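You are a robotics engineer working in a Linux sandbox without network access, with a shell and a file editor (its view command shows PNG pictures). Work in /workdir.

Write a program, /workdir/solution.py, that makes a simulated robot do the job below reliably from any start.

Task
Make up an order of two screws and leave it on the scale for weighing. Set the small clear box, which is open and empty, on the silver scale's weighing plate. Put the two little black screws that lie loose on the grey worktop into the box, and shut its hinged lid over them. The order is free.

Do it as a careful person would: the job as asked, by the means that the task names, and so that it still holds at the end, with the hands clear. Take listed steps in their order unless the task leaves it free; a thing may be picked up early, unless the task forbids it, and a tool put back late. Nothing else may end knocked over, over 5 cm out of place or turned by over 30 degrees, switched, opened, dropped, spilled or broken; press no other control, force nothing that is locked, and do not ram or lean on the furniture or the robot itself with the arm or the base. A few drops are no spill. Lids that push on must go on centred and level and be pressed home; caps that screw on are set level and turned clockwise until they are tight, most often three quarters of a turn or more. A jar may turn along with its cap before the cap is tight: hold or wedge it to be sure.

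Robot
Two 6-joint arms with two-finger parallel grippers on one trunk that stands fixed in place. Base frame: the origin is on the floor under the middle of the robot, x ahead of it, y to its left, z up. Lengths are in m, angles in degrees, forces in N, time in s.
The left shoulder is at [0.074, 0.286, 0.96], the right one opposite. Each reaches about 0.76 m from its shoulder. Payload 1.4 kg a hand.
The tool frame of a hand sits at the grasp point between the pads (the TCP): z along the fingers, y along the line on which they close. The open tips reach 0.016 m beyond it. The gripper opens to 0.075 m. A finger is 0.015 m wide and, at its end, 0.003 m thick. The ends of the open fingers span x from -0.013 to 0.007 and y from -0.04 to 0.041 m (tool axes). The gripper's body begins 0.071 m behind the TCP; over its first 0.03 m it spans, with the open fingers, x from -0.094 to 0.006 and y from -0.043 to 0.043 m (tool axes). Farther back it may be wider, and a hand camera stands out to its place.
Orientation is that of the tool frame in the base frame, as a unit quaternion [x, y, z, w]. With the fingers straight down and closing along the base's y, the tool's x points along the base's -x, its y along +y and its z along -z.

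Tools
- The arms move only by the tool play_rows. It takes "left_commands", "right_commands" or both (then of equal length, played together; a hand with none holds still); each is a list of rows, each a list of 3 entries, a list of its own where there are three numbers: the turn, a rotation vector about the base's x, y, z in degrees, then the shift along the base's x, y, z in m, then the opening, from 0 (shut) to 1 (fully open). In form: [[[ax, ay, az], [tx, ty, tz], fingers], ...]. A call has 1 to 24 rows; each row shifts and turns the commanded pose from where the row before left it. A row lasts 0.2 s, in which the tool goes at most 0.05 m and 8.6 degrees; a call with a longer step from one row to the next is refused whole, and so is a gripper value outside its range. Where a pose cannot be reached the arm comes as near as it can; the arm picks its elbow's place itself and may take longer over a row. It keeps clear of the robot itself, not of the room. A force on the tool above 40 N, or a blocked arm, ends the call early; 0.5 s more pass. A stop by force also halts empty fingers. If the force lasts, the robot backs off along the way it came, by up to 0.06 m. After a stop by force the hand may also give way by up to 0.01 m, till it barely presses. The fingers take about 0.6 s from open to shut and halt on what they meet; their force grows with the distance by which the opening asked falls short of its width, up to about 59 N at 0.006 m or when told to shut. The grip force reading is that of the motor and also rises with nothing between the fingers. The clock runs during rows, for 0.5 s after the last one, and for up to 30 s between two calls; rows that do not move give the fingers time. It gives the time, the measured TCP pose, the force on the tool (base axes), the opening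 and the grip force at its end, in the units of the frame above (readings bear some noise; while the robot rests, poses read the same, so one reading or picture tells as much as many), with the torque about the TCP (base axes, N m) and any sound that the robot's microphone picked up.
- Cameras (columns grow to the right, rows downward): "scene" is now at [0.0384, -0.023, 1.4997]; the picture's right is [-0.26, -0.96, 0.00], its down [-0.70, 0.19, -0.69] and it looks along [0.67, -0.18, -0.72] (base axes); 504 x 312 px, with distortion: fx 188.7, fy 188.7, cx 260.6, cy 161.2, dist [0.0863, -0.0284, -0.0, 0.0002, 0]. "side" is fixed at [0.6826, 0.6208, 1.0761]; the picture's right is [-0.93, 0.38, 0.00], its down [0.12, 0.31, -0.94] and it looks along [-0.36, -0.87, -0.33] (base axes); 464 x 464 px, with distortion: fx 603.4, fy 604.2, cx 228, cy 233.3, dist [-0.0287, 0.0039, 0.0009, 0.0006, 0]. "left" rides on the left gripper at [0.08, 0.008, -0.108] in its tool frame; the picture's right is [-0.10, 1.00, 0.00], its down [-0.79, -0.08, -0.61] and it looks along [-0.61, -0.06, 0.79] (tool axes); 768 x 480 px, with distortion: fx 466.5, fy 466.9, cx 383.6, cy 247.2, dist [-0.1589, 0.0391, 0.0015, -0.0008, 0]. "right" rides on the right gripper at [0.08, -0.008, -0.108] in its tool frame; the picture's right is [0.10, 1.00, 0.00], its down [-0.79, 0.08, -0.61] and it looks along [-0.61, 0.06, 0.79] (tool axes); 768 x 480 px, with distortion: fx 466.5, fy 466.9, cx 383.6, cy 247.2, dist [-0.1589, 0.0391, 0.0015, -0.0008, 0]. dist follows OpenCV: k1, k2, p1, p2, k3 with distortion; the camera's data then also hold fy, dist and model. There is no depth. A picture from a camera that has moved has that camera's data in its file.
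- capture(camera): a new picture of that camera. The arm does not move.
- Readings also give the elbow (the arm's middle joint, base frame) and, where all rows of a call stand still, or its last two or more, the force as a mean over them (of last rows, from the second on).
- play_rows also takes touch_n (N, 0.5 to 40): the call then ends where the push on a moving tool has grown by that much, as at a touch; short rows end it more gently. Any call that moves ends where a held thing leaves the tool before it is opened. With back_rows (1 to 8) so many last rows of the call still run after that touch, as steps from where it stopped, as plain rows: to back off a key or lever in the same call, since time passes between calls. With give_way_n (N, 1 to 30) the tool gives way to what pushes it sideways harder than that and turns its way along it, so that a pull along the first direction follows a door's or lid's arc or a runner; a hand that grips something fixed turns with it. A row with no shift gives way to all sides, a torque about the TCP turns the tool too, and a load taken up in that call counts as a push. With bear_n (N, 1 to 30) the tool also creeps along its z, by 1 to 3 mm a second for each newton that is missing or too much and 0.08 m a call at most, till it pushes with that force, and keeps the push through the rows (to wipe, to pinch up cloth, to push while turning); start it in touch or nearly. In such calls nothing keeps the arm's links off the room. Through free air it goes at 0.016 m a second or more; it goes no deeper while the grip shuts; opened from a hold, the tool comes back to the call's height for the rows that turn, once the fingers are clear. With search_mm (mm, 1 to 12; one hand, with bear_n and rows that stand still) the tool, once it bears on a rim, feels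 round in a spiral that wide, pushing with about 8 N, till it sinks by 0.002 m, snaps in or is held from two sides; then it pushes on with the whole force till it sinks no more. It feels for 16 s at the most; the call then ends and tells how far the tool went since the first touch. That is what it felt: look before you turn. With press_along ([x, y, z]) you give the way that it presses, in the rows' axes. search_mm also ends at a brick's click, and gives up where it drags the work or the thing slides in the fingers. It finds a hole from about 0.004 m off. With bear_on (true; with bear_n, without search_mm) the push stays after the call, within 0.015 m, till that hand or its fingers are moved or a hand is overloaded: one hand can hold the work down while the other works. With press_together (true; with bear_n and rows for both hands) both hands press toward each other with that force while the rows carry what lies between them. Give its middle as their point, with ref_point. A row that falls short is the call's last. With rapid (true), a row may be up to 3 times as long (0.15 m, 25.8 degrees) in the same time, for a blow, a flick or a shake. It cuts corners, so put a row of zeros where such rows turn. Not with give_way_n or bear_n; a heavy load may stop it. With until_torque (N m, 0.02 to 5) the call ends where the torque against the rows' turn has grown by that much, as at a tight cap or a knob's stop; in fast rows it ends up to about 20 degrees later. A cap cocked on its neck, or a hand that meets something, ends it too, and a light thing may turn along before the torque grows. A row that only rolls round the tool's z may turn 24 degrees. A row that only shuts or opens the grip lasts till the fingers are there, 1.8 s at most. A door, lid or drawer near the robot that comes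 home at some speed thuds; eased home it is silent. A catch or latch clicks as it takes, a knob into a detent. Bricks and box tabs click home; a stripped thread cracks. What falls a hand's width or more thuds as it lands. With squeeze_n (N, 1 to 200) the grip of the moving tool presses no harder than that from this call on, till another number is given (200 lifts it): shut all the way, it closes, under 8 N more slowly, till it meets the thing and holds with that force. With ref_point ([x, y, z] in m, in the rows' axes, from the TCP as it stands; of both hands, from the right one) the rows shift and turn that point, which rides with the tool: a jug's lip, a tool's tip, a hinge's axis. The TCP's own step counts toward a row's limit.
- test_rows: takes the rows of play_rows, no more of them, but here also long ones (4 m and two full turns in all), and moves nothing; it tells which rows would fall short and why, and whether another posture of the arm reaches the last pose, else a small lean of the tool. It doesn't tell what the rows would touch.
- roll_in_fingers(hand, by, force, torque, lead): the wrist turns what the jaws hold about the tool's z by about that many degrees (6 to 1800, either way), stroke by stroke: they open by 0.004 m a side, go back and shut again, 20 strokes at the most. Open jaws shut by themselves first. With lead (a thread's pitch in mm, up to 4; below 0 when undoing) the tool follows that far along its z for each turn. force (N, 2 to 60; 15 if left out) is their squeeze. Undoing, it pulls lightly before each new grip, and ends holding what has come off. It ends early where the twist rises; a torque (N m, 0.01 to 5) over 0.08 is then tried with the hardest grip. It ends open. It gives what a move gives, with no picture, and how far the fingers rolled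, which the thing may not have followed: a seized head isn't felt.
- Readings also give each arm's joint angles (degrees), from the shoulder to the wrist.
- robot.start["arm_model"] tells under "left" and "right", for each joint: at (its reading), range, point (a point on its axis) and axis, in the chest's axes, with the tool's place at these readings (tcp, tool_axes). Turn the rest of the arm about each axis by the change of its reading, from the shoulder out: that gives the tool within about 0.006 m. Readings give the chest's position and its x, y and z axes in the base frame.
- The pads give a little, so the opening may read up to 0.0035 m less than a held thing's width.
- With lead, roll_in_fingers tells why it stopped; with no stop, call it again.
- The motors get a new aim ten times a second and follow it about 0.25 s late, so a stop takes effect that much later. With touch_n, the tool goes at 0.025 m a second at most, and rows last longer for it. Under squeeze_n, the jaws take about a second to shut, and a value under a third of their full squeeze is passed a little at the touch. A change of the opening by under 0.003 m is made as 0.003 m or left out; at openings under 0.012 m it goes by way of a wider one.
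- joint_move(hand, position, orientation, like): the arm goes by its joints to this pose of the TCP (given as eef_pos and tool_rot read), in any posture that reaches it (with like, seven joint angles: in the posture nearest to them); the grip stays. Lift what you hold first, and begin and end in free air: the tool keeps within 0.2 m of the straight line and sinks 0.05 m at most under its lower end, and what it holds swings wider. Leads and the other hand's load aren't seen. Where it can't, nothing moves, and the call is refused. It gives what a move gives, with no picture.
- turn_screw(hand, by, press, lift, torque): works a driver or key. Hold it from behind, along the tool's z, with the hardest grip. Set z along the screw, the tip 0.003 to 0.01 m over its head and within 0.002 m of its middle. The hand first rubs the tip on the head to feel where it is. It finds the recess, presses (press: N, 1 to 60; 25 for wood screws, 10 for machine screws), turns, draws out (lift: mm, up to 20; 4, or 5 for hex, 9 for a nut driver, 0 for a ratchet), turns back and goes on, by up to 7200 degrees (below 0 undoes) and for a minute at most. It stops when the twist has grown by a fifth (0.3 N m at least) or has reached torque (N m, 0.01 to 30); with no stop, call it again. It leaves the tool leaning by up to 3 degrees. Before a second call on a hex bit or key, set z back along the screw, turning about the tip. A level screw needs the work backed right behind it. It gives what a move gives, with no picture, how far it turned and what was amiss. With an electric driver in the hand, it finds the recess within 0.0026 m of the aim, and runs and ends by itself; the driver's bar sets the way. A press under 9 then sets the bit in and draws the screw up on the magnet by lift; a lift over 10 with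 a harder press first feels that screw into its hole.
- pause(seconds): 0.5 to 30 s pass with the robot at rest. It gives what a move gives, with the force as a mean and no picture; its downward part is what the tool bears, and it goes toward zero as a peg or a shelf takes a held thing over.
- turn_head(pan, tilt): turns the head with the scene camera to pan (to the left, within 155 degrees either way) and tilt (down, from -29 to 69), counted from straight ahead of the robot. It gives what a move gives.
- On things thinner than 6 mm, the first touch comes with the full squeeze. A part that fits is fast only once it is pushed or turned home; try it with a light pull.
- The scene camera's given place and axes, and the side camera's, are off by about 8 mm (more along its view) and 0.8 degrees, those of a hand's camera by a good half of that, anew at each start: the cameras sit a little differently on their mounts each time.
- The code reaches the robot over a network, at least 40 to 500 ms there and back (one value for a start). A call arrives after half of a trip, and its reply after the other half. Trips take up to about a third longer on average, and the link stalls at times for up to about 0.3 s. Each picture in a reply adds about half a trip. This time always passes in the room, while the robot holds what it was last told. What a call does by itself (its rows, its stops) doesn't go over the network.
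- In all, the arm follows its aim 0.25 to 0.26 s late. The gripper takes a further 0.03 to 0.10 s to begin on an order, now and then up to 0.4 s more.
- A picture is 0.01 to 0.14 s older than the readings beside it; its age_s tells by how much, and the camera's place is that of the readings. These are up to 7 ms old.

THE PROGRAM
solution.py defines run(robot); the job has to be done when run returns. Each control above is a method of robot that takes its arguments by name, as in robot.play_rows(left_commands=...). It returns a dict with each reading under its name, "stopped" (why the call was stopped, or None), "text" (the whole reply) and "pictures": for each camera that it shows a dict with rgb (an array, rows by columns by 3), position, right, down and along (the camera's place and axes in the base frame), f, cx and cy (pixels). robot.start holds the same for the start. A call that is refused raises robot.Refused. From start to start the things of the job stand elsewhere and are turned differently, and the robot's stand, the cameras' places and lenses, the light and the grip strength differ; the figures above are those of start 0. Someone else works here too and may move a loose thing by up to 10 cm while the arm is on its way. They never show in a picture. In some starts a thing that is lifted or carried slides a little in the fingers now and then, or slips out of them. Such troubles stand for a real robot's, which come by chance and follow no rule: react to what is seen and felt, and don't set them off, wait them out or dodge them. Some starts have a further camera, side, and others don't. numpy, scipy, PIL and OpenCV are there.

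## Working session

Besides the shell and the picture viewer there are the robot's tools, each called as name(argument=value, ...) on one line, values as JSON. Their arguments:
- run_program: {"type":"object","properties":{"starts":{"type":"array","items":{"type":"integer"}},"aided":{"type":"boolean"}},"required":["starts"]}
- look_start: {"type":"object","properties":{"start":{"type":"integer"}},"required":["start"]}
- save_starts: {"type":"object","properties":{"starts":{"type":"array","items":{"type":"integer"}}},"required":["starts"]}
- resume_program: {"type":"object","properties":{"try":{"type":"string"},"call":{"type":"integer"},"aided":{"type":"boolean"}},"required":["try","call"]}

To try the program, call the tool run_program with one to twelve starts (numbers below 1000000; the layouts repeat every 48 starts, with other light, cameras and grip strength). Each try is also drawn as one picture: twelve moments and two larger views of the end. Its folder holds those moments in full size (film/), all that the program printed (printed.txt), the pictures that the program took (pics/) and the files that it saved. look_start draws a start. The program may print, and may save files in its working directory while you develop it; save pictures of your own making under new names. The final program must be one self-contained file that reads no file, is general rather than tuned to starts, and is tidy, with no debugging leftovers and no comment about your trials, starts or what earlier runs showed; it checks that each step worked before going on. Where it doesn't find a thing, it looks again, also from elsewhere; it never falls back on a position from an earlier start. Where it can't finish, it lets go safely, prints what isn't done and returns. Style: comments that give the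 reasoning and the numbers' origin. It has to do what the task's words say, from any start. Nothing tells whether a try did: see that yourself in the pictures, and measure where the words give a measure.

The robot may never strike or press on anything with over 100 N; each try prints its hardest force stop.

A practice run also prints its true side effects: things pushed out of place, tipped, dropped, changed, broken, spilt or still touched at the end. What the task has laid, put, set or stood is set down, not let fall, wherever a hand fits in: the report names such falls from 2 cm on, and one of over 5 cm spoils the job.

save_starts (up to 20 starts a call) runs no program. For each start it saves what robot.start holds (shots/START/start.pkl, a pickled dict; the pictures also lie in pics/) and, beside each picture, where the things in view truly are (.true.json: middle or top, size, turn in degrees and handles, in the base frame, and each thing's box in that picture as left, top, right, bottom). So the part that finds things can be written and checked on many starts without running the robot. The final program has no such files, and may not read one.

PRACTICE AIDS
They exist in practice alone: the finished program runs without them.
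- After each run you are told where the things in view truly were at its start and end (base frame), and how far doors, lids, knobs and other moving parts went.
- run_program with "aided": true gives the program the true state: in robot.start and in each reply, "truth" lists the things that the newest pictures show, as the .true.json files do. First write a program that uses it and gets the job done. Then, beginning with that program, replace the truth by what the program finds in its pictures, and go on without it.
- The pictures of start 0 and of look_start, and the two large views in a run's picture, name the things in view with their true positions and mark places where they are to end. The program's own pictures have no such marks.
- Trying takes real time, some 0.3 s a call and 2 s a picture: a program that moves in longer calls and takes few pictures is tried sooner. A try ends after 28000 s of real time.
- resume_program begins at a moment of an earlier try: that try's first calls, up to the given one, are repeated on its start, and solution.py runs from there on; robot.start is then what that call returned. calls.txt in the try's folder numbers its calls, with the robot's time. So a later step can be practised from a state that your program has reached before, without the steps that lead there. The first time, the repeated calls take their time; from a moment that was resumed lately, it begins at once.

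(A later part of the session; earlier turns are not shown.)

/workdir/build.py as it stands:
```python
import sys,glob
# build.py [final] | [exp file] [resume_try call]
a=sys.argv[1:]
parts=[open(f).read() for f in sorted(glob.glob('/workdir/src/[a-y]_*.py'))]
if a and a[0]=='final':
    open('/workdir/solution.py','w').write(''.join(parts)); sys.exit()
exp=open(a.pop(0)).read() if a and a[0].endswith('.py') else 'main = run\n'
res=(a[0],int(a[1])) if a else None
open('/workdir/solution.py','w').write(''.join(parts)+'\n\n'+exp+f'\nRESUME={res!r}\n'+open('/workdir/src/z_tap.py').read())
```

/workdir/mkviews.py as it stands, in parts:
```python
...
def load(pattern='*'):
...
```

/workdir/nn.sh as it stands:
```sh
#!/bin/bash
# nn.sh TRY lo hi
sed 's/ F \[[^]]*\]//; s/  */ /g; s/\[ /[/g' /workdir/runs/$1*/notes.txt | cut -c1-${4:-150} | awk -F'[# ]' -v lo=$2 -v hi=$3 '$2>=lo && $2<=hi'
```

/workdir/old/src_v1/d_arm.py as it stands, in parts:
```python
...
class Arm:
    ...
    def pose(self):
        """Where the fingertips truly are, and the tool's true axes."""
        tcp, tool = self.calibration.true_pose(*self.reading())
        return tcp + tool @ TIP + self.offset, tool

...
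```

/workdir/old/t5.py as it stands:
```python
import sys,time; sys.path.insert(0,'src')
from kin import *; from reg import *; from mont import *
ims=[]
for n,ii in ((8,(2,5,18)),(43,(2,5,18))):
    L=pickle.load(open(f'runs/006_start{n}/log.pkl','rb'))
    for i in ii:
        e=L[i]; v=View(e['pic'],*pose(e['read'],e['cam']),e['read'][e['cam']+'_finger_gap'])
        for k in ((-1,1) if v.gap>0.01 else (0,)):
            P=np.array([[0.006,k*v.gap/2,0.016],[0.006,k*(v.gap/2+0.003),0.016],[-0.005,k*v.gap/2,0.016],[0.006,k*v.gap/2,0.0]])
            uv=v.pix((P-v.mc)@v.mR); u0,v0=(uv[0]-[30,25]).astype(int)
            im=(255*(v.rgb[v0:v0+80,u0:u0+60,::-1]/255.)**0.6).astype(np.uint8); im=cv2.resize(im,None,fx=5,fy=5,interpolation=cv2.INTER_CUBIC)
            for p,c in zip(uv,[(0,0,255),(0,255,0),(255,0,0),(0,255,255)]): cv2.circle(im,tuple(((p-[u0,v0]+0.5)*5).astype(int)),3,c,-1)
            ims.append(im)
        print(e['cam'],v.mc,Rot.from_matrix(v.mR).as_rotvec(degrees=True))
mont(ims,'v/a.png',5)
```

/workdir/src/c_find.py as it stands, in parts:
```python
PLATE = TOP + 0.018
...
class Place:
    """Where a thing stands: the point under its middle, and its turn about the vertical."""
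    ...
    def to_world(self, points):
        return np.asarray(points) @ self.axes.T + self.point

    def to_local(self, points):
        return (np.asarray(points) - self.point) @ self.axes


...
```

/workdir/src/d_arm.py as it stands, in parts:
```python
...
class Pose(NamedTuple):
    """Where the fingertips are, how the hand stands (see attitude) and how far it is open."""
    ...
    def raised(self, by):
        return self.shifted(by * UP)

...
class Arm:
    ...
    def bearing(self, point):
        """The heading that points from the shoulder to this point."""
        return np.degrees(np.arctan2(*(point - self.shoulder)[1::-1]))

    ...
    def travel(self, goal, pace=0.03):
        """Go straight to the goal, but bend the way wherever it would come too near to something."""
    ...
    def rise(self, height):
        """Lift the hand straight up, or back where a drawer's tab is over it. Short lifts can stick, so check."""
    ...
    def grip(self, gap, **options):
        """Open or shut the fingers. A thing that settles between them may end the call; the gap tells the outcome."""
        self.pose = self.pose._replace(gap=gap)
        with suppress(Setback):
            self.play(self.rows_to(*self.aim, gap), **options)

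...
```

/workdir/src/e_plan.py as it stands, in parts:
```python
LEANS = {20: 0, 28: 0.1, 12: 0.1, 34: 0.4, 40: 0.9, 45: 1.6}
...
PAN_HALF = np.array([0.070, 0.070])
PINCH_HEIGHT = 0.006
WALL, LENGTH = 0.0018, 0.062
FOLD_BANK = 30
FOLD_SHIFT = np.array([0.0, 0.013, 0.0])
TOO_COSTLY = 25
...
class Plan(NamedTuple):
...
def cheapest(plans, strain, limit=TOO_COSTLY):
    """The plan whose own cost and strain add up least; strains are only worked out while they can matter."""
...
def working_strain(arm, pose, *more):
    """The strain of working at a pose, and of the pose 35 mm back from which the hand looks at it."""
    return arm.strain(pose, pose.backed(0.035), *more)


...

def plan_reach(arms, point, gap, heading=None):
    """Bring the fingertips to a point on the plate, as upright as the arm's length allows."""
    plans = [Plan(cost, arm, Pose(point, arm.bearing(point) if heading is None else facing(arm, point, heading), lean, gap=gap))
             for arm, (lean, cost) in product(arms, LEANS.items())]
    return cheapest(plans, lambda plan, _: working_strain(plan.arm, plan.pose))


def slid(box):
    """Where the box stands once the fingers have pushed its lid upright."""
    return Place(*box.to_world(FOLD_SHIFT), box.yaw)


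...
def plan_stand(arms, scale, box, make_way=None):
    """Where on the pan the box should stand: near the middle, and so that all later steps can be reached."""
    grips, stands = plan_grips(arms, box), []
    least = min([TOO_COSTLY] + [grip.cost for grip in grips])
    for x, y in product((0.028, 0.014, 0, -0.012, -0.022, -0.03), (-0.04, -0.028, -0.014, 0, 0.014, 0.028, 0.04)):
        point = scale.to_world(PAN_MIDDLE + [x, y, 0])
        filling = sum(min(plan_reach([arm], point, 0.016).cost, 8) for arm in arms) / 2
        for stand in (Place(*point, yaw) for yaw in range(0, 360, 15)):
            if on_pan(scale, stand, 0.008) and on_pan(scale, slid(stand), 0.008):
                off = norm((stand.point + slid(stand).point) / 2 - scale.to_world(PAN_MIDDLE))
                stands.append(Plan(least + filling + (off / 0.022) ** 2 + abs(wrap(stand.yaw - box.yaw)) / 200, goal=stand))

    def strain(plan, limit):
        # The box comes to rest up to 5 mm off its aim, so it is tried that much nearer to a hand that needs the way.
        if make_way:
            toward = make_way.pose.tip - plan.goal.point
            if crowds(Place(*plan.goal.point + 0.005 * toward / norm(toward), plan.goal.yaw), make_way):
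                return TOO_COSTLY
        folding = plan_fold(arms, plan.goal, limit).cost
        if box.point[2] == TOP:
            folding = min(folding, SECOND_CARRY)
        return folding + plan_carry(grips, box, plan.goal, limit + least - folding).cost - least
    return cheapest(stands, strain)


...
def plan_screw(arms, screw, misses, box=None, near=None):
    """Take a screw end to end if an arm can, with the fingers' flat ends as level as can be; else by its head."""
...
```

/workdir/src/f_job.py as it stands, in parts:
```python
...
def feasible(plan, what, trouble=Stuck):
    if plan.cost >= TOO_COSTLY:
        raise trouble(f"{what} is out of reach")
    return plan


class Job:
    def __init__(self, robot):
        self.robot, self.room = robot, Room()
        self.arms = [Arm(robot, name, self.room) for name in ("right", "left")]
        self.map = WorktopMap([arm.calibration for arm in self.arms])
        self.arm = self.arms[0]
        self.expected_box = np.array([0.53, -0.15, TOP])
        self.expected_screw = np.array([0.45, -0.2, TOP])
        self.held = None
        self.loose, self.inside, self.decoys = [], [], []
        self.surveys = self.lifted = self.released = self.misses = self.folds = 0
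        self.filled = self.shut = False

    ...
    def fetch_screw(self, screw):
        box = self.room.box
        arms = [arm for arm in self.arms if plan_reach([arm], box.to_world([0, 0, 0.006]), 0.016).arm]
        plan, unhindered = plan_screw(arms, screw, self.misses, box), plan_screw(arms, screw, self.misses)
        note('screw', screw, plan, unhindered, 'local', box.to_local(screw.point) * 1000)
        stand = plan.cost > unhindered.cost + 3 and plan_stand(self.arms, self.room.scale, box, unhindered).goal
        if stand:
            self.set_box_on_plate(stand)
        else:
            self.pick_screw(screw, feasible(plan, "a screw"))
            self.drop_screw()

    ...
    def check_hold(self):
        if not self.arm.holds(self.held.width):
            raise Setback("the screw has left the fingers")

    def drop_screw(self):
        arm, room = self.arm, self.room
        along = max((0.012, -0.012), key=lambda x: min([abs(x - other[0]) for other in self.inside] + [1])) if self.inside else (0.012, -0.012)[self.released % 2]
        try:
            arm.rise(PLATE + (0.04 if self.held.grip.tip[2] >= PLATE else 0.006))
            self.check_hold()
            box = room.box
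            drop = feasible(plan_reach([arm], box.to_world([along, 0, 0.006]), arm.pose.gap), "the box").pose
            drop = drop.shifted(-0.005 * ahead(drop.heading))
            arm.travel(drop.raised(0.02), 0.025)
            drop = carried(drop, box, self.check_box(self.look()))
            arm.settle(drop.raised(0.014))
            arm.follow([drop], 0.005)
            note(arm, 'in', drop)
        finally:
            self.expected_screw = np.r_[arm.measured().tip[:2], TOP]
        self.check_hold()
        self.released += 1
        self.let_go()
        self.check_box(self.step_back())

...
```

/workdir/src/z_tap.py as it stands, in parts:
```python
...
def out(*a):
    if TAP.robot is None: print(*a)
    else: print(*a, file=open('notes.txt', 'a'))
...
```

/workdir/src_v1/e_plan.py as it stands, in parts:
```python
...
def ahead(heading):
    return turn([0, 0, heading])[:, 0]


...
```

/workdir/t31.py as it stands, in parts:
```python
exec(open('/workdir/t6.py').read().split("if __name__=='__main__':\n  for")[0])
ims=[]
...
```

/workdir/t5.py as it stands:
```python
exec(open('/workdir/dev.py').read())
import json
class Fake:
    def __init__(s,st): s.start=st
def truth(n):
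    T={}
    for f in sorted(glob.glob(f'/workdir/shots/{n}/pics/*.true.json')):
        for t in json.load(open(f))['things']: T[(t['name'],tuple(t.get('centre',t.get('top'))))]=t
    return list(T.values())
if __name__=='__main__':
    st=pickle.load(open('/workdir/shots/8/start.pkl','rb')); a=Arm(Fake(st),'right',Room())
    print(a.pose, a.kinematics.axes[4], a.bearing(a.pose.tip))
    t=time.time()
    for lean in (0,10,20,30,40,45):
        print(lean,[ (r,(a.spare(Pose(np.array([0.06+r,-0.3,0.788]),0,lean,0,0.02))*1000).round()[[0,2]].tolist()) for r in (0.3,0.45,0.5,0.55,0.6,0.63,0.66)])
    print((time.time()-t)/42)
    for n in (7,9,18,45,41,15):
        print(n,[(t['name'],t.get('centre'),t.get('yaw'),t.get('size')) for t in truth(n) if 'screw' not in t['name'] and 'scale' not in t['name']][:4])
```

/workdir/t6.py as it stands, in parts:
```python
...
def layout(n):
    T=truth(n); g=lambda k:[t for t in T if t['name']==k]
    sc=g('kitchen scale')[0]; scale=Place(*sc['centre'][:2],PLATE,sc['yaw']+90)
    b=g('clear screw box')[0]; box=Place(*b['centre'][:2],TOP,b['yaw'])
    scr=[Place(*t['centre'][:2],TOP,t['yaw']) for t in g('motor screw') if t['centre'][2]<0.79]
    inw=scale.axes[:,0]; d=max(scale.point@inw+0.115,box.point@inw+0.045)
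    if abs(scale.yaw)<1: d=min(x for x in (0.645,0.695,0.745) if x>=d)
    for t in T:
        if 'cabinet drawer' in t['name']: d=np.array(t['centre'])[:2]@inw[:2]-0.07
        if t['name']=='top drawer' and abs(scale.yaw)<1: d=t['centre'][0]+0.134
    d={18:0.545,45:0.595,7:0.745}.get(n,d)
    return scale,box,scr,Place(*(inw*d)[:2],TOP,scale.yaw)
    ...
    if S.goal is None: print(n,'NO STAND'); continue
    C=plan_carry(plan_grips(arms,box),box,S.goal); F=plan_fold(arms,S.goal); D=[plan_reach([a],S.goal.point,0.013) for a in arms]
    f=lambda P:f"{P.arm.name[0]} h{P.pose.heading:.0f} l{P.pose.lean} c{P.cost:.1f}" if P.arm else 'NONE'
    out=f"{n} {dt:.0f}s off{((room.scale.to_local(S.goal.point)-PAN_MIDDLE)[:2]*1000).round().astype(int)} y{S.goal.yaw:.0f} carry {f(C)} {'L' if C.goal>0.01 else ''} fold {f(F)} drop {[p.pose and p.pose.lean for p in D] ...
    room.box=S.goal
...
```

```bash
cd /workdir && python3 - <<'E'
p='/workdir/src/e_plan.py'; s=open(p).read()
a=s.index("def plan_reach("); b=s.index("def slid(")
s=s[:a]+'''def plan_drop(arm, box, gap=0.016, taken=(), spots=DROP_SPOTS):
    """Lower a screw onto the box's middle line, away from the spots that are taken; the goal is its spot."""
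    plans = []
    for along, (lean, cost) in product(spots, LEANS.items()):
        point = box.to_world([along, 0, DROP_HEIGHT])
        heading = arm.bearing(point)
        crowding = sum(6 * max(1 - abs(along - other) / 0.024, 0) ** 2 for other in taken)
        plans.append(Plan(cost + crowding, arm, Pose(point - 0.005 * ahead(heading), heading, lean, gap=gap), along))
    return cheapest(plans, lambda plan, _: working_strain(arm, plan.pose))


'''+s[b:]
s=s.replace("PINCH_HEIGHT = 0.006\n","PINCH_HEIGHT = 0.006\nDROP_HEIGHT = 0.006\nDROP_SPOTS = (-0.012, -0.006, 0, 0.006, 0.012)\n")
s=s.replace("""        filling = sum(min(plan_reach([arm], point, 0.016).cost, 8) for arm in arms) / 2
""","""        # The box comes to rest up to 5 mm off its aim, so each arm is tried that much farther out.
        filling = np.mean([min(plan_drop(arm, Place(*point, arm.bearing(point)), spots=[0.005]).cost, 20)
                           for arm in ([make_way.arm] if make_way else arms)])
""")
s=s.replace("""        # The box comes to rest up to 5 mm off its aim, so it is tried that much nearer to a hand that needs the way.
""","""        # For the same reason it is tried 5 mm nearer to a hand that needs the way.
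""")
open(p,'w').write(s)
p='/workdir/src/f_job.py'; s=open(p).read()
s=s.replace("""        arms = [arm for arm in self.arms if plan_reach([arm], box.to_world([0, 0, 0.006]), 0.016).arm]
        plan, unhindered = plan_screw(arms, screw, self.misses, box), plan_screw(arms, screw, self.misses)
""","""        fillers = [arm for arm in self.arms if self.drop_for(arm).cost < 15]
        plan, unhindered = plan_screw(fillers, screw, self.misses, box), plan_screw(self.arms, screw, self.misses)
""")
a=s.index("    def drop_screw("); b=s.index("            arm.travel(drop.raised(0.02), 0.025)")
s=s[:a]+'''    def drop_for(self, arm, gap=0.016):
        """Plan a screw's place in the box. The first one leaves the other arm the end that is nearer to it."""
        box, other = self.room.box, next(other for other in self.arms if other is not arm)
        reserved = np.copysign(DROP_SPOTS[-1], box.to_local(other.shoulder)[0])
        return plan_drop(arm, box, gap, [point[0] for point in self.inside] or self.spots or [reserved])

    def drop_screw(self):
        arm, box = self.arm, self.room.box
        try:
            arm.rise(PLATE + (0.04 if self.held.grip.tip[2] >= PLATE else 0.006))
            self.check_hold()
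            arm.offset = np.zeros(3)
            _, _, drop, spot = feasible(self.drop_for(arm, arm.pose.gap), "the box", Setback)
'''+s[b:]
s=s.replace("        self.released += 1\n","        self.spots.append(spot)\n")
s=s.replace("self.released","len(self.spots)")
s=s.replace("self.surveys = self.lifted = len(self.spots) = self.misses","self.surveys = self.lifted = self.misses")
s=s.replace("self.loose, self.inside, self.decoys = [], [], []","self.loose, self.inside, self.spots, self.decoys = [], [], [], []")
open(p,'w').write(s)
p='/workdir/t6.py'; s=open(p).read()
s=s.replace("D=[plan_reach([a],S.goal.point,0.013) for a in arms]","D=[plan_drop(a,S.goal,spots=[0]) for a in arms]").replace("drop {[p.pose and p.pose.lean for p in D]}","drop {[round(float(p.cost),1) for p in D]}")
open(p,'w').write(s)
E
grep -n "spots\|plan_reach" src/*.py; time python3 t6.py
```

```text
src/b_map.py:138:    """Rays of both views to the same worktop spots, searched within reach cells."""
src/e_plan.py:86:def plan_drop(arm, box, gap=0.016, taken=(), spots=DROP_SPOTS):
src/e_plan.py:87:    """Lower a screw onto the box's middle line, away from the spots that are taken; the goal is its spot."""
src/e_plan.py:89:    for along, (lean, cost) in product(spots, LEANS.items()):
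src/e_plan.py:146:        filling = np.mean([min(plan_drop(arm, Place(*point, arm.bearing(point)), spots=[0.005]).cost, 20)
src/f_job.py:40:        self.loose, self.inside, self.spots, self.decoys = [], [], [], []
src/f_job.py:128:    def lookouts(self, spots):
src/f_job.py:129:        """Pictures of these spots in turn, each from both arms where they can see it."""
src/f_job.py:130:        for spot in spots:
src/f_job.py:287:        if len(self.inside) < SCREWS and (len(self.spots) >= SCREWS or not self.loose):
src/f_job.py:291:        elif max(len(self.inside), len(self.spots)) >= SCREWS:
src/f_job.py:307:        if not self.loose and len(self.spots) < SCREWS:
src/f_job.py:422:        return plan_drop(arm, box, gap, [point[0] for point in self.inside] or self.spots or [reserved])
src/f_job.py:439:        self.spots.append(spot)Traceback (most recent call last):
  File "/workdir/t6.py", line 25, in <module>
    P=plan_screw(arms,s,0,S.goal); out+=f" | {f(P)}"+(f" a{wrap(P.pose.heading-s.yaw+90*P.goal,180):.0f} {'' if P.goal else 'ACROSS'}" if P.arm else '')
  File "/workdir/src/e_plan.py", line 184, in plan_screw
    heading = base + (askew if screw.upright else wrap(screw.yaw + askew + 90 * endwise - base, 180))
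                               ^^^^^^^^^^^^^
AttributeError: 'Place' object has no attribute 'upright'

real	0m0.845s
user	0m0.966s
sys	0m0.052s
```

```bash
cd /workdir && sed -i "s/scr=\[Place(/scr=[Screw(/" t6.py && time python3 t6.py
```

```text
0 0s off[  0 -14] y15 carry r h20 l20 c0.2  fold r h15 l28 c0.4 drop [0.0, 0.0] | r h30 l5 c1.1 a0  | l h53 l5 c1.3 a0 
1 3s off[-12   0] y-135 carry r h20 l40 c1.1  fold r h45 l40 c1.3 drop [0.9, 0.0] | r h1 l12 c1.8 a0  | l h62 l5 c1.7 a0 
2 0s off[0 0] y45 carry r h24 l34 c0.5  fold r h45 l28 c0.3 drop [0.1, 0.0] | r h-51 l5 c1.3 a0  | l h-51 l5 c1.2 a0 
3 2s off[0 0] y150 carry r h-12 l40 c1.7  fold l h-30 l20 c0.2 drop [0.9, 0.0] | r h-27 l5 c1.5 a0  | l h-13 l12 c1.8 a-0 
4 0s off[0 0] y30 carry r h20 l40 c1.8  fold r h30 l28 c0.3 drop [0.1, 0.0] | r h3 l5 c1.3 a0  | l h39 l5 c1.0 a0 
5 0s off[0 0] y150 carry r h40 l34 c1.1  fold l h-30 l20 c0.2 drop [0.4, 0.0] | r h48 l5 c1.5 a0  | l h-48 l5 c1.6 a0 
6 1s off[-12   0] y-135 carry r h23 l34 c0.5  fold r h45 l34 c0.8 drop [0.4, 0.1] | r h-59 l5 c1.5 a0  | l h50 l5 c1.2 a0 
7 2s off[-12   0] y150 carry r h-1 l34 c1.1  fold l h-30 l28 c0.4 drop [0.4, 0.1] | r h14 l5 c1.3 a0  | l h-14 l34 c3.9 a0 
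8 1s off[0 0] y30 carry r h-5 l34 c0.6  fold r h30 l34 c0.6 drop [0.4, 0.3] | r h63 l5 c1.4 a0  | l h-17 l5 c1.4 a0 
9 1s off[-12   0] y-135 carry r h5 l34 c0.5  fold r h45 l34 c0.9 drop [0.4, 0.1] | r h47 l20 c2.4 a0  | l h-3 l5 c1.4 a-0 
10 0s off[0 0] y150 carry r h24 l34 c1.0  fold l h-30 l20 c0.2 drop [0.4, 0.0] | r h-53 l5 c1.5 a0  | l h-80 l5 c1.3 a0 
11 1s off[-12   0] y-60 carry r h15 l28 c0.7  fold l h-60 l34 c0.9 drop [0.1, 0.0] | r h11 l20 c2.1 a0 
12 0s off[0 0] y-150 carry r h1 l40 c1.2  fold r h30 l20 c0.2 drop [0.0, 0.1] | r h7 l5 c1.0 a0  | l h-118 l5 c1.2 a0 
13 1s off[-12   0] y150 carry r h1 l28 c0.8  fold l h-30 l28 c0.3 drop [0.1, 0.1] | r h-57 l5 c1.2 a0  | l h-23 l5 c1.2 a-0 
14 1s off[-12   0] y-150 carry r h-25 l28 c0.5  fold r h30 l28 c0.3 drop [0.1, 0.1] | r h-21 l5 c1.4 a0  | l h54 l12 c1.8 a0 
15 3s off[-12 -14] y135 carry r h-20 l40 c2.0  fold l h-45 l34 c0.8 drop [0.9, 0.1] | r h-13 l5 c1.5 a-0  | l h49 l5 c1.5 a0 
16 0s off[0 0] y-15 carry l h-7 l20 c0.3  fold l h-15 l20 c0.2 drop [0.4, 0.0] | r h60 l5 c1.4 a0  | l h63 l5 c1.4 a0 
17 3s off[-12   0] y-135 carry r h-12 l40 c1.2  fold r h45 l40 c1.1 drop [0.9, 0.1] | r h11 l5 c1.3 a0  | l h15 l5 c1.4 a-0 
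18 2s off[-12 -14] y150 carry r h-49 l45 c5.2 L fold l h-30 l34 c0.6 drop [1.6, 0.1] | l h-39 l5 c1.5 a0  | l h20 l28 c3.8 a-0 
19 2s off[  0 -14] y15 carry r h75 l34 c1.1  fold r h15 l34 c0.7 drop [0.4, 1.6] | r h80 l5 c1.4 a0  | l h-45 l20 c2.5 a0 
20 1s off[-12   0] y-135 carry r h12 l34 c0.5  fold r h45 l34 c0.7 drop [0.4, 0.1] | r h-50 l5 c1.5 a0  | l h21 l20 c3.0 a-5 
21 2s off[-12   0] y150 carry r h20 l40 c1.6  fold l h-30 l28 c0.3 drop [0.9, 0.1] | r h20 l5 c1.5 a0  | l h72 l5 c1.4 a0 
22 0s off[0 0] y-30 carry l h-94 l20 c0.5  fold l h-30 l20 c0.2 drop [0.1, 0.0] | r h-32 l5 c2.3 a0  | l h61 l5 c1.2 a0 
23 1s off[-22   0] y-135 carry r h-20 l28 c0.4  fold r h45 l28 c0.3 drop [0.1, 0.0] | r h-55 l5 c1.3 a0  | l h-21 l5 c1.2 a-0 
24 1s off[-12   0] y-30 carry l h-47 l40 c1.0  fold l h-30 l20 c0.2 drop [0.4, 0.0] | r h-56 l5 c1.1 a0  | l h-54 l5 c1.4 a0 
25 0s off[0 0] y-165 carry r h-12 l28 c0.3  fold r h15 l20 c0.2 drop [0.0, 0.1] | r h-82 l5 c1.0 a0  | l h31 l5 c1.5 a0 
26 1s off[-12   0] y-45 carry r h17 l28 c0.7  fold l h-45 l34 c0.7 drop [0.1, 0.4] | r h35 l5 c1.3 a0  | l h-49 l5 c1.5 a0 
27 1s off[-12   0] y-135 carry r h48 l34 c0.7  fold r h45 l34 c0.6 drop [0.4, 0.1] | r h-40 l12 c1.8 a0  | l h34 l5 c1.2 a0 
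28 0s off[-12   0] y-135 carry r h45 l40 c1.1  fold r h45 l28 c0.3 drop [0.1, 0.0] | r h12 l20 c2.2 a0  | l h72 l5 c1.3 a0 
29 1s off[-12 -14] y30 carry r h5 l34 c0.6  fold r h30 l34 c0.6 drop [0.4, 0.1] | r h71 l5 c1.3 a0  | l h43 l5 c1.4 a0 
30 0s off[0 0] y-135 carry r h39 l28 c0.2  fold r h45 l28 c0.3 drop [0.1, 0.0] | r h-41 l5 c1.4 a0  | l h43 l12 c1.9 a0 
31 3s off[-12   0] y-135 carry r h-2 l40 c1.1  fold r h45 l40 c1.2 drop [0.9, 0.1] | r h-4 l34 c4.6 a5  | l h-11 l20 c2.3 a0 
32 0s off[0 0] y30 carry r h-0 l34 c0.6  fold r h30 l28 c0.3 drop [0.1, 0.0] | r h81 l5 c1.2 a0  | l h59 l5 c1.2 a0 
33 0s off[0 0] y-135 carry r h64 l28 c0.4  fold r h45 l28 c0.3 drop [0.1, 0.0] | r h88 l5 c1.4 a0  | l h-82 l12 c1.8 a0 
34 1s off[  0 -14] y30 carry r h35 l34 c0.6  fold r h30 l34 c0.6 drop [0.4, 0.4] | r h105 l5 c1.3 a0  | l h-6 l28 c3.1 a0 
35 0s off[-12   0] y-150 carry r h-13 l20 c0.2  fold r h30 l20 c0.2 drop [0.0, 0.1] | r h4 l28 c3.4 a0  | l h-34 l5 c1.5 a0 
36 3s off[-22 -14] y15 carry r h-5 l34 c0.6  fold r h15 l34 c0.8 drop [0.4, 0.4] | r h-14 l5 c1.5 a0 
37 3s off[  0 -14] y30 carry l h-37 l34 c1.2  fold r h30 l40 c1.1 drop [0.9, 0.1] | r h-45 l28 c4.0 a5 
38 0s off[0 0] y-165 carry r h-11 l20 c0.2  fold r h15 l20 c0.2 drop [0.0, 0.1] | r h92 l5 c1.2 a0  | l h47 l5 c1.4 a-0 
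39 1s off[ 0 14] y150 carry r h-14 l28 c0.9  fold l h-30 l34 c0.6 drop [0.1, 0.4] | r h40 l5 c1.3 a-0  | l h-22 l12 c1.8 a0 
40 0s off[0 0] y-45 carry r h50 l20 c0.7  fold l h-45 l28 c0.3 drop [0.0, 0.1] | r h-9 l5 c1.3 a0  | l h63 l12 c1.9 a0 
41 3s off[-12   0] y-135 carry r h18 l40 c1.0  fold r h45 l40 c1.3 drop [0.9, 0.1] | r h-15 l5 c1.2 a0  | l h-10 l45 c12.4 a0 ACROSS
42 0s off[0 0] y15 carry r h32 l45 c4.1  fold r h15 l28 c0.4 drop [0.1, 0.0] | r h90 l5 c1.4 a0  | l h-1 l5 c1.2 a0 
43 0s off[-12   0] y-135 carry r h79 l20 c0.7  fold r h45 l28 c0.3 drop [0.0, 0.0] | r h30 l20 c2.7 a-0  | l h-37 l28 c3.0 a0 
44 0s off[0 0] y165 carry l h-40 l28 c0.3  fold l h-15 l28 c0.4 drop [0.1, 0.1] | r h78 l5 c1.0 a0  | l h-44 l5 c1.5 a0 
45 6s off[-22   0] y150 carry r h-58 l40 c6.4 L fold l h-30 l45 c1.8 drop [0.7, 1.6] | r h96 l5 c1.2 a0  | l h-30 l45 c6.7 a5 
46 3s off[-12 -14] y30 carry l h-54 l28 c1.0  fold r h30 l40 c1.1 drop [0.9, 0.1] | r h-44 l5 c1.5 a0  | l h-56 l5 c1.5 a0 
47 1s off[-12   0] y-120 carry r h6 l28 c0.3  fold r h60 l28 c0.5 drop [0.1, 0.0] | r h-5 l5 c1.2 a0  | l h50 l5 c2.6 a0 
real	1m5.569s
user	1m5.626s
sys	0m0.080s
```

```bash
cd /workdir && sed -i 's/self\.spots/self.released/g; s/self.loose, self.inside, self.released, self.decoys/self.loose, self.inside, self.released, self.decoys/' src/f_job.py && grep -n "released" src/f_job.py && python3 build.py
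```

```text
40:        self.loose, self.inside, self.released, self.decoys = [], [], [], []
287:        if len(self.inside) < SCREWS and (len(self.released) >= SCREWS or not self.loose):
291:        elif max(len(self.inside), len(self.released)) >= SCREWS:
307:        if not self.loose and len(self.released) < SCREWS:
422:        return plan_drop(arm, box, gap, [point[0] for point in self.inside] or self.released or [reserved])
439:        self.released.append(spot)
```

run_program(starts=[189,237,285,333], aided=true)

```text
start 189: the program ran to its end; ended at 123 s after 72 calls; force stops 0; side effects: none; picture: runs/052_start189/film.png
truly, at the start (base frame, m): clear screw box middle [0.534, -0.24, 0.785], turned 32.0 degrees; kitchen scale pan top [0.636, -0.057, 0.798], turned -135.0 degrees; motor screw middle [0.369, -0.122, 0.783], turned 6.0 degrees; screw box top [0.534, -0.24, 0.784], turned 32.0 degrees; motor screw middle [0.707, 0.19, 0.783], turned 55.0 degrees; screw box lid middle [0.517, -0.212, 0.8], turned to 150.0 degrees (shut 0.0, open 150.0); kitchen scale tare button middle [0.524, -0.022, 0.799], slid to -0.0 (shut 0.0, open 0.002); top right parts cabinet drawer middle [0.657, -0.283, 1.015], slid to 0.0 (shut 0.0, open 0.125); middle right parts cabinet drawer middle [0.657, -0.283, 0.917], slid to 0.0 (shut 0.0, open 0.125); bottom right parts cabinet drawer middle [0.657, -0.283, 0.82], slid to 0.0 (shut 0.0, open 0.125); top third parts cabinet drawer middle [0.726, -0.215, 1.015], slid to 0.0 (shut 0.0, open 0.125); middle third parts cabinet drawer middle [0.726, -0.215, 0.917], slid to 0.0 (shut 0.0, open 0.125); kitchen scale middle [0.624, -0.044, 0.789], turned -135.0 degrees; small servo middle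 [0.712, -0.203, 0.806], turned -125.0 degrees; bottom third parts cabinet drawer middle [0.726, -0.215, 0.82], slid to 0.0 (shut 0.0, open 0.125)
truly, at the end (base frame, m): clear screw box middle [0.613, -0.049, 0.803], turned 151.0 degrees; kitchen scale pan top [0.636, -0.057, 0.798], turned -135.0 degrees; screw box top [0.613, -0.049, 0.802], turned 151.0 degrees; motor screw middle [0.719, 0.19, 0.783], turned -7.0 degrees; screw box lid middle [0.598, -0.077, 0.818], turned to 149.9 degrees (shut 0.0, open 150.0); top right parts cabinet drawer middle [0.657, -0.283, 1.015], slid to 0.0 (shut 0.0, open 0.125); middle right parts cabinet drawer middle [0.657, -0.283, 0.917], slid to 0.0 (shut 0.0, open 0.125); bottom right parts cabinet drawer middle [0.657, -0.283, 0.82], slid to 0.0 (shut 0.0, open 0.125); kitchen scale tare button middle [0.524, -0.022, 0.799], slid to -0.0 (shut 0.0, open 0.002); top third parts cabinet drawer middle [0.726, -0.215, 1.015], slid to 0.0 (shut 0.0, open 0.125)
truly, parts that move: screw box lid turns from 0 (shut) to 150 (open) degrees: 150 at the start, 149.9 to 150 on the way, 149.9 at the end; kitchen scale tare button slides from 0 (shut) to 2 (open) mm: -0 at the start, -0 to -0 on the way, -0 at the end; top right parts cabinet drawer slides from 0 (shut) to 125 (open) mm: 0 at the start, 0 to 0 on the way, 0 at the end; middle right parts cabinet drawer slides from 0 (shut) to 125 (open) mm: 0 at the start, 0 to 0 on the way, 0 at the end; bottom right parts cabinet drawer slides from 0 (shut) to 125 (open) mm: 0 at the start, 0 to 0 on the way, 0 at the end; top third parts cabinet drawer slides from 0 (shut) to 125 (open) mm: 0 at the start, 0 to 0 on the way, 0 at the end; middle third parts cabinet drawer slides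 from 0 (shut) to 125 (open) mm: 0 at the start, 0 to 0 on the way, 0 at the end; bottom third parts cabinet drawer slides from 0 (shut) to 125 (open) mm: 0 at the start, 0 to 0 on the way, 0 at the end
#62 the screw isn't gripped as meant
#69 the screw lies otherwise than it seemed
Stopped, as a screw is out of reach. Not done: put both screws in; shut the lid.

start 237: the program ran to its end; ended at 214 s after 127 calls; force stops 0; side effects: none; picture: runs/052_start237/film.png
truly, at the start (base frame, m): clear screw box middle [0.534, -0.24, 0.785], turned 32.0 degrees; kitchen scale pan top [0.636, -0.057, 0.798], turned -135.0 degrees; motor screw middle [0.369, -0.122, 0.783], turned 6.0 degrees; screw box top [0.534, -0.24, 0.784], turned 32.0 degrees; screw box lid middle [0.517, -0.212, 0.8], turned to 150.0 degrees (shut 0.0, open 150.0); top right parts cabinet drawer middle [0.657, -0.283, 1.015], slid to 0.0 (shut 0.0, open 0.125); kitchen scale tare button middle [0.524, -0.022, 0.799], slid to -0.0 (shut 0.0, open 0.002); middle right parts cabinet drawer middle [0.657, -0.283, 0.917], slid to 0.0 (shut 0.0, open 0.125); bottom right parts cabinet drawer middle [0.657, -0.283, 0.82], slid to 0.0 (shut 0.0, open 0.125); top third parts cabinet drawer middle [0.726, -0.215, 1.015], slid to 0.0 (shut 0.0, open 0.125); middle third parts cabinet drawer middle [0.726, -0.215, 0.917], slid to 0.0 (shut 0.0, open 0.125); kitchen scale middle [0.624, -0.044, 0.789], turned -135.0 degrees; small servo middle [0.712, -0.203, 0.806], turned -125.0 degrees; bottom third parts cabinet drawer middle [0.726, -0.215, 0.82], slid to 0.0 (shut 0.0, open 0.125)
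truly, at the end (base frame, m): clear screw box middle [0.602, -0.069, 0.803], turned 152.0 degrees; kitchen scale pan top [0.636, -0.057, 0.798], turned -135.0 degrees; motor screw middle [0.61, -0.07, 0.804], turned -60.0 degrees; screw box top [0.602, -0.069, 0.802], turned 152.0 degrees; motor screw middle [0.592, -0.055, 0.805], turned 40.0 degrees; screw box lid middle [0.602, -0.068, 0.81], turned to 0.0 degrees (shut 0.0, open 150.0); top right parts cabinet drawer middle [0.657, -0.283, 1.015], slid to 0.0 (shut 0.0, open 0.125); middle right parts cabinet drawer middle [0.657, -0.283, 0.917], slid to 0.0 (shut 0.0, open 0.125); motor screw middle [0.638, -0.264, 0.795], turned -115.0 degrees; kitchen scale tare button middle [0.524, -0.022, 0.799], slid to -0.0 (shut 0.0, open 0.002); bottom right parts cabinet drawer middle [0.657, -0.283, 0.82], slid to 0.0 (shut 0.0, open 0.125); motor screw middle [0.656, -0.282, 0.795], turned -115.0 degrees; top third parts cabinet drawer middle [0.726, -0.215, 1.015], slid to 0.0 (shut 0.0, open 0.125)
truly, parts that move: screw box lid turns from 0 (shut) to 150 (open) degrees: 150 at the start, 0 to 150 on the way, 0 at the end; top right parts cabinet drawer slides from 0 (shut) to 125 (open) mm: 0 at the start, 0 to 0 on the way, 0 at the end; kitchen scale tare button slides from 0 (shut) to 2 (open) mm: -0 at the start, -0 to -0 on the way, -0 at the end; middle right parts cabinet drawer slides from 0 (shut) to 125 (open) mm: 0 at the start, 0 to 0 on the way, 0 at the end; bottom right parts cabinet drawer slides from 0 (shut) to 125 (open) mm: 0 at the start, 0 to 0 on the way, 0 at the end; top third parts cabinet drawer slides from 0 (shut) to 125 (open) mm: 0 at the start, 0 to 0 on the way, 0 at the end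; middle third parts cabinet drawer slides from 0 (shut) to 125 (open) mm: 0 at the start, 0 to 0 on the way, 0 at the end; bottom third parts cabinet drawer slides from 0 (shut) to 125 (open) mm: 0 at the start, 0 to 0 on the way, 0 at the end

start 285: the program ran to its end; ended at 265 s after 139 calls; force stops 0; side effects: none; picture: runs/052_start285/film.png
truly, at the start (base frame, m): clear screw box middle [0.534, -0.24, 0.785], turned 32.0 degrees; kitchen scale pan top [0.636, -0.057, 0.798], turned -135.0 degrees; motor screw middle [0.369, -0.122, 0.783], turned 6.0 degrees; screw box top [0.534, -0.24, 0.784], turned 32.0 degrees; motor screw middle [0.707, 0.19, 0.783], turned 55.0 degrees; screw box lid middle [0.517, -0.212, 0.8], turned to 150.0 degrees (shut 0.0, open 150.0); kitchen scale tare button middle [0.524, -0.022, 0.799], slid to -0.0 (shut 0.0, open 0.002); top right parts cabinet drawer middle [0.657, -0.283, 1.015], slid to 0.0 (shut 0.0, open 0.125); middle right parts cabinet drawer middle [0.657, -0.283, 0.917], slid to 0.0 (shut 0.0, open 0.125); bottom right parts cabinet drawer middle [0.657, -0.283, 0.82], slid to 0.0 (shut 0.0, open 0.125); top third parts cabinet drawer middle [0.726, -0.215, 1.015], slid to 0.0 (shut 0.0, open 0.125); middle third parts cabinet drawer middle [0.726, -0.215, 0.917], slid to 0.0 (shut 0.0, open 0.125); kitchen scale middle [0.624, -0.044, 0.789], turned -135.0 degrees
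truly, at the end (base frame, m): clear screw box middle [0.602, -0.071, 0.803], turned 148.0 degrees; kitchen scale pan top [0.636, -0.057, 0.798], turned -135.0 degrees; motor screw middle [0.604, -0.084, 0.805], turned -22.0 degrees; screw box top [0.602, -0.071, 0.802], turned 148.0 degrees; motor screw middle [0.595, -0.058, 0.805], turned 40.0 degrees; screw box lid middle [0.602, -0.07, 0.81], turned to -0.0 degrees (shut 0.0, open 150.0); top right parts cabinet drawer middle [0.657, -0.283, 1.015], slid to 0.0 (shut 0.0, open 0.125); middle right parts cabinet drawer middle [0.657, -0.283, 0.917], slid to -0.0 (shut 0.0, open 0.125); motor screw middle [0.638, -0.264, 0.795], turned -115.0 degrees; kitchen scale tare button middle [0.524, -0.022, 0.799], slid to -0.0 (shut 0.0, open 0.002); bottom right parts cabinet drawer middle [0.657, -0.283, 0.82], slid to 0.0 (shut 0.0, open 0.125); motor screw middle [0.656, -0.282, 0.795], turned -115.0 degrees; top third parts cabinet drawer middle [0.726, -0.215, 1.015], slid to 0.0 (shut 0.0, open 0.125)
truly, parts that move: screw box lid turns from 0 (shut) to 150 (open) degrees: 150 at the start, 0 to 150 on the way, -0 at the end; kitchen scale tare button slides from 0 (shut) to 2 (open) mm: -0 at the start, -0 to -0 on the way, -0 at the end; top right parts cabinet drawer slides from 0 (shut) to 125 (open) mm: 0 at the start, 0 to 0 on the way, 0 at the end; middle right parts cabinet drawer slides from 0 (shut) to 125 (open) mm: 0 at the start, 0 to 0 on the way, -0 at the end; bottom right parts cabinet drawer slides from 0 (shut) to 125 (open) mm: 0 at the start, 0 to 0 on the way, 0 at the end; top third parts cabinet drawer slides from 0 (shut) to 125 (open) mm: 0 at the start, 0 to 0 on the way, 0 at the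 end; middle third parts cabinet drawer slides from 0 (shut) to 125 (open) mm: 0 at the start, 0 to 0 on the way, 0 at the end; bottom third parts cabinet drawer slides from 0 (shut) to 125 (open) mm: 0 at the start, 0 to 0 on the way, 0 at the end
#23 stopped in row 1 (right hand): the held thing left the tool; the comma

start 333: the program ran to its end; ended at 221 s after 117 calls; force stops 0; side effects: none; picture: runs/052_start333/film.png
truly, at the start (base frame, m): clear screw box middle [0.534, -0.24, 0.785], turned 32.0 degrees; kitchen scale pan top [0.636, -0.057, 0.798], turned -135.0 degrees; motor screw middle [0.369, -0.122, 0.783], turned 6.0 degrees; screw box top [0.534, -0.24, 0.784], turned 32.0 degrees; motor screw middle [0.707, 0.19, 0.783], turned 55.0 degrees; screw box lid middle [0.517, -0.212, 0.8], turned to 150.0 degrees (shut 0.0, open 150.0); top right parts cabinet drawer middle [0.657, -0.283, 1.015], slid to 0.0 (shut 0.0, open 0.125); middle right parts cabinet drawer middle [0.657, -0.283, 0.917], slid to 0.0 (shut 0.0, open 0.125); kitchen scale tare button middle [0.524, -0.022, 0.799], slid to -0.0 (shut 0.0, open 0.002); motor screw middle [0.638, -0.264, 0.795], turned -115.0 degrees; bottom right parts cabinet drawer middle [0.657, -0.283, 0.82], slid to 0.0 (shut 0.0, open 0.125); top third parts cabinet drawer middle [0.726, -0.215, 1.015], slid to 0.0 (shut 0.0, open 0.125); kitchen scale middle [0.624, -0.044, 0.789], turned -135.0 degrees; middle third parts cabinet drawer middle [0.726, -0.215, 0.917], slid to 0.0 (shut 0.0, open 0.125); bottom third parts cabinet drawer middle [0.726, -0.215, 0.82], slid to 0.0 (shut 0.0, open 0.125)
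truly, at the end (base frame, m): clear screw box middle [0.605, -0.07, 0.803], turned 155.0 degrees; kitchen scale pan top [0.636, -0.058, 0.798], turned -134.0 degrees; motor screw middle [0.613, -0.07, 0.804], turned -60.0 degrees; screw box top [0.605, -0.07, 0.802], turned 155.0 degrees; motor screw middle [0.598, -0.059, 0.805], turned 56.0 degrees; screw box lid middle [0.605, -0.07, 0.81], turned to 0.0 degrees (shut 0.0, open 150.0); top right parts cabinet drawer middle [0.657, -0.283, 1.015], slid to 0.0 (shut 0.0, open 0.125); middle right parts cabinet drawer middle [0.657, -0.283, 0.917], slid to 0.0 (shut 0.0, open 0.125); motor screw middle [0.638, -0.264, 0.795], turned -115.0 degrees; kitchen scale tare button middle [0.523, -0.025, 0.799], slid to -0.0 (shut 0.0, open 0.002); bottom right parts cabinet drawer middle [0.657, -0.283, 0.82], slid to 0.0 (shut 0.0, open 0.125); motor screw middle [0.656, -0.282, 0.795], turned -115.0 degrees; top third parts cabinet drawer middle [0.726, -0.215, 1.015], slid to 0.0 (shut 0.0, open 0.125)
truly, parts that move: screw box lid turns from 0 (shut) to 150 (open) degrees: 150 at the start, 0 to 150 on the way, 0 at the end; top right parts cabinet drawer slides from 0 (shut) to 125 (open) mm: 0 at the start, 0 to 0 on the way, 0 at the end; middle right parts cabinet drawer slides from 0 (shut) to 125 (open) mm: 0 at the start, 0 to 0 on the way, 0 at the end; kitchen scale tare button slides from 0 (shut) to 2 (open) mm: -0 at the start, -0 to -0 on the way, -0 at the end; bottom right parts cabinet drawer slides from 0 (shut) to 125 (open) mm: 0 at the start, 0 to 0 on the way, 0 at the end; top third parts cabinet drawer slides from 0 (shut) to 125 (open) mm: 0 at the start, 0 to 0 on the way, 0 at the end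; middle third parts cabinet drawer slides from 0 (shut) to 125 (open) mm: 0 at the start, 0 to 0 on the way, 0 at the end; bottom third parts cabinet drawer slides from 0 (shut) to 125 (open) mm: 0 at the start, 0 to 0 on the way, 0 at the end
```

```bash
cd /workdir && ./nn.sh 052_start189 44 72 190 | sed 's/ | lid.*//; s/box \[.* t0 | //' | grep -v spot_box; python3 - <<'E'
import pickle
for t in ('052_start333','052_start285','052_start237'):
  L=pickle.load(open(f'/workdir/runs/{t}/log.pkl','rb'))
  last=None
  for k in range(1,len(L)):
    tr=L[k][2].get('truth') or []
    x=[(t['centre'],t['yaw']) for t in tr if t['name']=='kitchen scale tare button']
    if x and x!=last: print(t,k,L[k][0],x,list(L[k][1])); last=x
E
./nn.sh 052_start333 44 117 170 | sed 's/ | lid.*//; s/box \[.* t0 | //' | grep -v spot_box | head -70
```

```text
#44 in [-0.4 -1. -0.9] gap 0.0105 7.1 
#50 look r 114 [-0.6 0.7 -1.1] scr [0.623, -0.051, 0.805] y-69 | scr [0.707, 0.19, 0.783] y55
#50 box (0.6231,-0.0611,149.8; 0.75) 150.0 
#50 inside (0.6330,-0.0651,-65.0; 0.88) 
#50 screw (0.7219,0.1741,55.0; 0.98) <15.1 left [723. 174. 780.] h-15 l45 b0 True> <15.1 left [723. 174. 780.] h-15 l45 b0 True> local [32.8 -253. -18. ] 
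#53 look l 106 [-1. -0.2 -0.1] scr [0.623, -0.051, 0.805] y-69 | scr [0.707, 0.19, 0.783] y55
#53 seen (0.7208,0.1744,70.0; 0.95) 
#56 hop [0. -0. 0.6] 
#57 look l 48 [-4.3 1.2 0.4] scr [0.623, -0.051, 0.805] y-69 | scr [0.707, 0.19, 0.783] y55
#57 miss [-1.4 0.2 1.2] 
#58 hop [2.2 -0.6 1.6] 
#59 hop [1.2 1.9 1.3] 
#60 hop [0.1 0. 1.9] 
#61 look l 41 [-3.8 1.5 -0.2] scr [0.623, -0.051, 0.805] y-69 | scr [0.707, 0.19, 0.783] y55
#61 miss [0.3 0.5 1.2] 
#62 pinch [722.2 173.8 780.5] gap 0.0087 0.1 
#62 shut [1.8 -1. 0.5] gap 0.0087 0.1 
#62 SETBACK the screw isn't gripped as meant scr [0.623, -0.051, 0.805] y-69 | scr [0.719, 0.19, 0.783] y-7
#66 screw (0.7189,0.1752,75.0; 0.96) <9.0 left [720. 175. 780.] h-10 l45 b0 True> <9.0 left [720. 175. 780.] h-10 l45 b0 True> local [36. -252.4 -18. ] 
#69 look l 114 [-0.9 0.7 0. ] scr [0.623, -0.051, 0.805] y-69 | scr [0.719, 0.19, 0.783] y-7
#69 seen (0.7241,0.1760,160.0; 0.93) 
#69 SETBACK the screw lies otherwise than it seemed scr [0.623, -0.051, 0.805] y-69 | scr [0.719, 0.19, 0.783] y-7
#70 screw (0.7241,0.1760,160.0; 0.93) <25.0 None None > <25.0 None None > local [31.9 -255.8 -18. ] 
#48 in [0.4 2.2 0.8] gap 0.0106 7.6 
#54 look r 112 [-1.2 -0.3 -0.7] scr [0.621, -0.055, 0.805] y-66 | scr [0.707, 0.19, 0.783] y55
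#54 box (0.6203,-0.0650,153.2; 0.77) 150.0 
#54 inside (0.6300,-0.0684,-65.0; 0.91) 
#54 screw (0.7206,0.1749,50.0; 0.97) <15.0 left [722. 174. 780.] h-20 l45 b0 True> <15.0 left [722. 174. 780.] h-20 l45 b0 True> local [18.5 -259.3 -18. ] 
#57 look l 121 [-0.6 0.2 0.5] scr [0.621, -0.055, 0.805] y-66 | scr [0.707, 0.19, 0.783] y55
#57 seen (0.7199,0.1754,65.0; 0.94) 
#60 hop [-0.2 1.3 1.3] 
#61 look l 57 [-3.8 1.3 0.9] scr [0.621, -0.055, 0.805] y-66 | scr [0.707, 0.19, 0.783] y55
#61 miss [-3.8 1.4 1.7] 
#62 hop [2.1 1.8 1.8] 
#63 hop [1.9 1.5 4.7] 
#64 hop [-1.2 -2. -0.6] 
#65 hop [1.7 0.8 1.8] 
#66 hop [-1.2 -0.6 1.7] 
#67 hop [1. 0.5 2. ] 
#68 look l 51 [-6.7 0.5 0.6] scr [0.621, -0.055, 0.805] y-66 | scr [0.707, 0.19, 0.783] y55
#68 miss [0.1 -1.6 1.7] 
#69 pinch [719.1 172.7 781.6] gap 0.0106 20.2 
#71 pinch [719.7 172.8 781.8] gap 0.0109 6.0 
#71 shut [-0. -2.9 1.8] gap 0.0109 6.0 
#77 look l 40 [-0.9 1. -0.1] scr [0.621, -0.057, 0.805] y-66 | scr [0.598, -0.045, 0.817] y57
#77 box (0.6213,-0.0687,153.4; 0.56) 150.0 
#77 inside (0.6313,-0.0722,-60.0; 0.96) 
#80 in [0.2 -0.2 2.4] gap 0.0106 4.2 
#86 look l 77 [-0.8 0.7 0. ] scr [0.621, -0.056, 0.805] y-66 | scr [0.602, -0.05, 0.805] y57
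#86 box (0.6197,-0.0677,153.8; 0.70) 150.0 
#86 inside 
#88 look l 41 [-0.8 0.4 -0.3] scr [0.621, -0.056, 0.805] y-66 | scr [0.602, -0.05, 0.805] y57
#88 box (0.6205,-0.0677,152.8; 0.72) 150.0 
#88 inside 
#92 look r 311 [-1.2 -1.3 -0. ] scr [0.621, -0.056, 0.805] y-66 | scr [0.602, -0.05, 0.805] y57
#92 inside (0.6098,-0.0619,55.0; 0.91) (0.6296,-0.0701,-65.0; 0.91) 
#92 fold <3.7 left [612. -81. 798.] h-27 l45 b0 > 
#96 look l 60 [-0.8 0.6 0.2] scr [0.621, -0.056, 0.805] y-66 | scr [0.602, -0.05, 0.805] y57
#96 box (0.6206,-0.0677,153.4; 0.71) 150.0 
#96 inside 
#102 down [3. -1.2 6. ] gap 0.0749 0.1 
#104 upright [4.5 -0.5 2.3] gap 0.0394 0.1 
#106 fold 0.062 [1.9 0.9 3.4] gap 0.0602 0.1 
#107 fold 0.052 [1.5 -1.6 3.9] gap 0.0512 0.1 
#108 fold 0.044 [1.3 -1.5 2.2] gap 0.0422 0.1 
#109 fold 0.036 [2.9 -1.9 4.3] gap 0.0352 0.1 
#110 !! heard: click
#110 fold 0.028 [2.3 -0.1 3.9] gap 0.0262 0.1 
#115 look l 60 [-1. 0.5 -0.2] scr [0.613, -0.07, 0.804] y-60 | scr [0.598, -0.059, 0.805] y56
#115 box (0.6165,-0.0856,152.2; 0.54) 0 
#115 inside Traceback (most recent call last):
  File "<stdin>", line 7, in <module>
KeyError: 'yaw'
```

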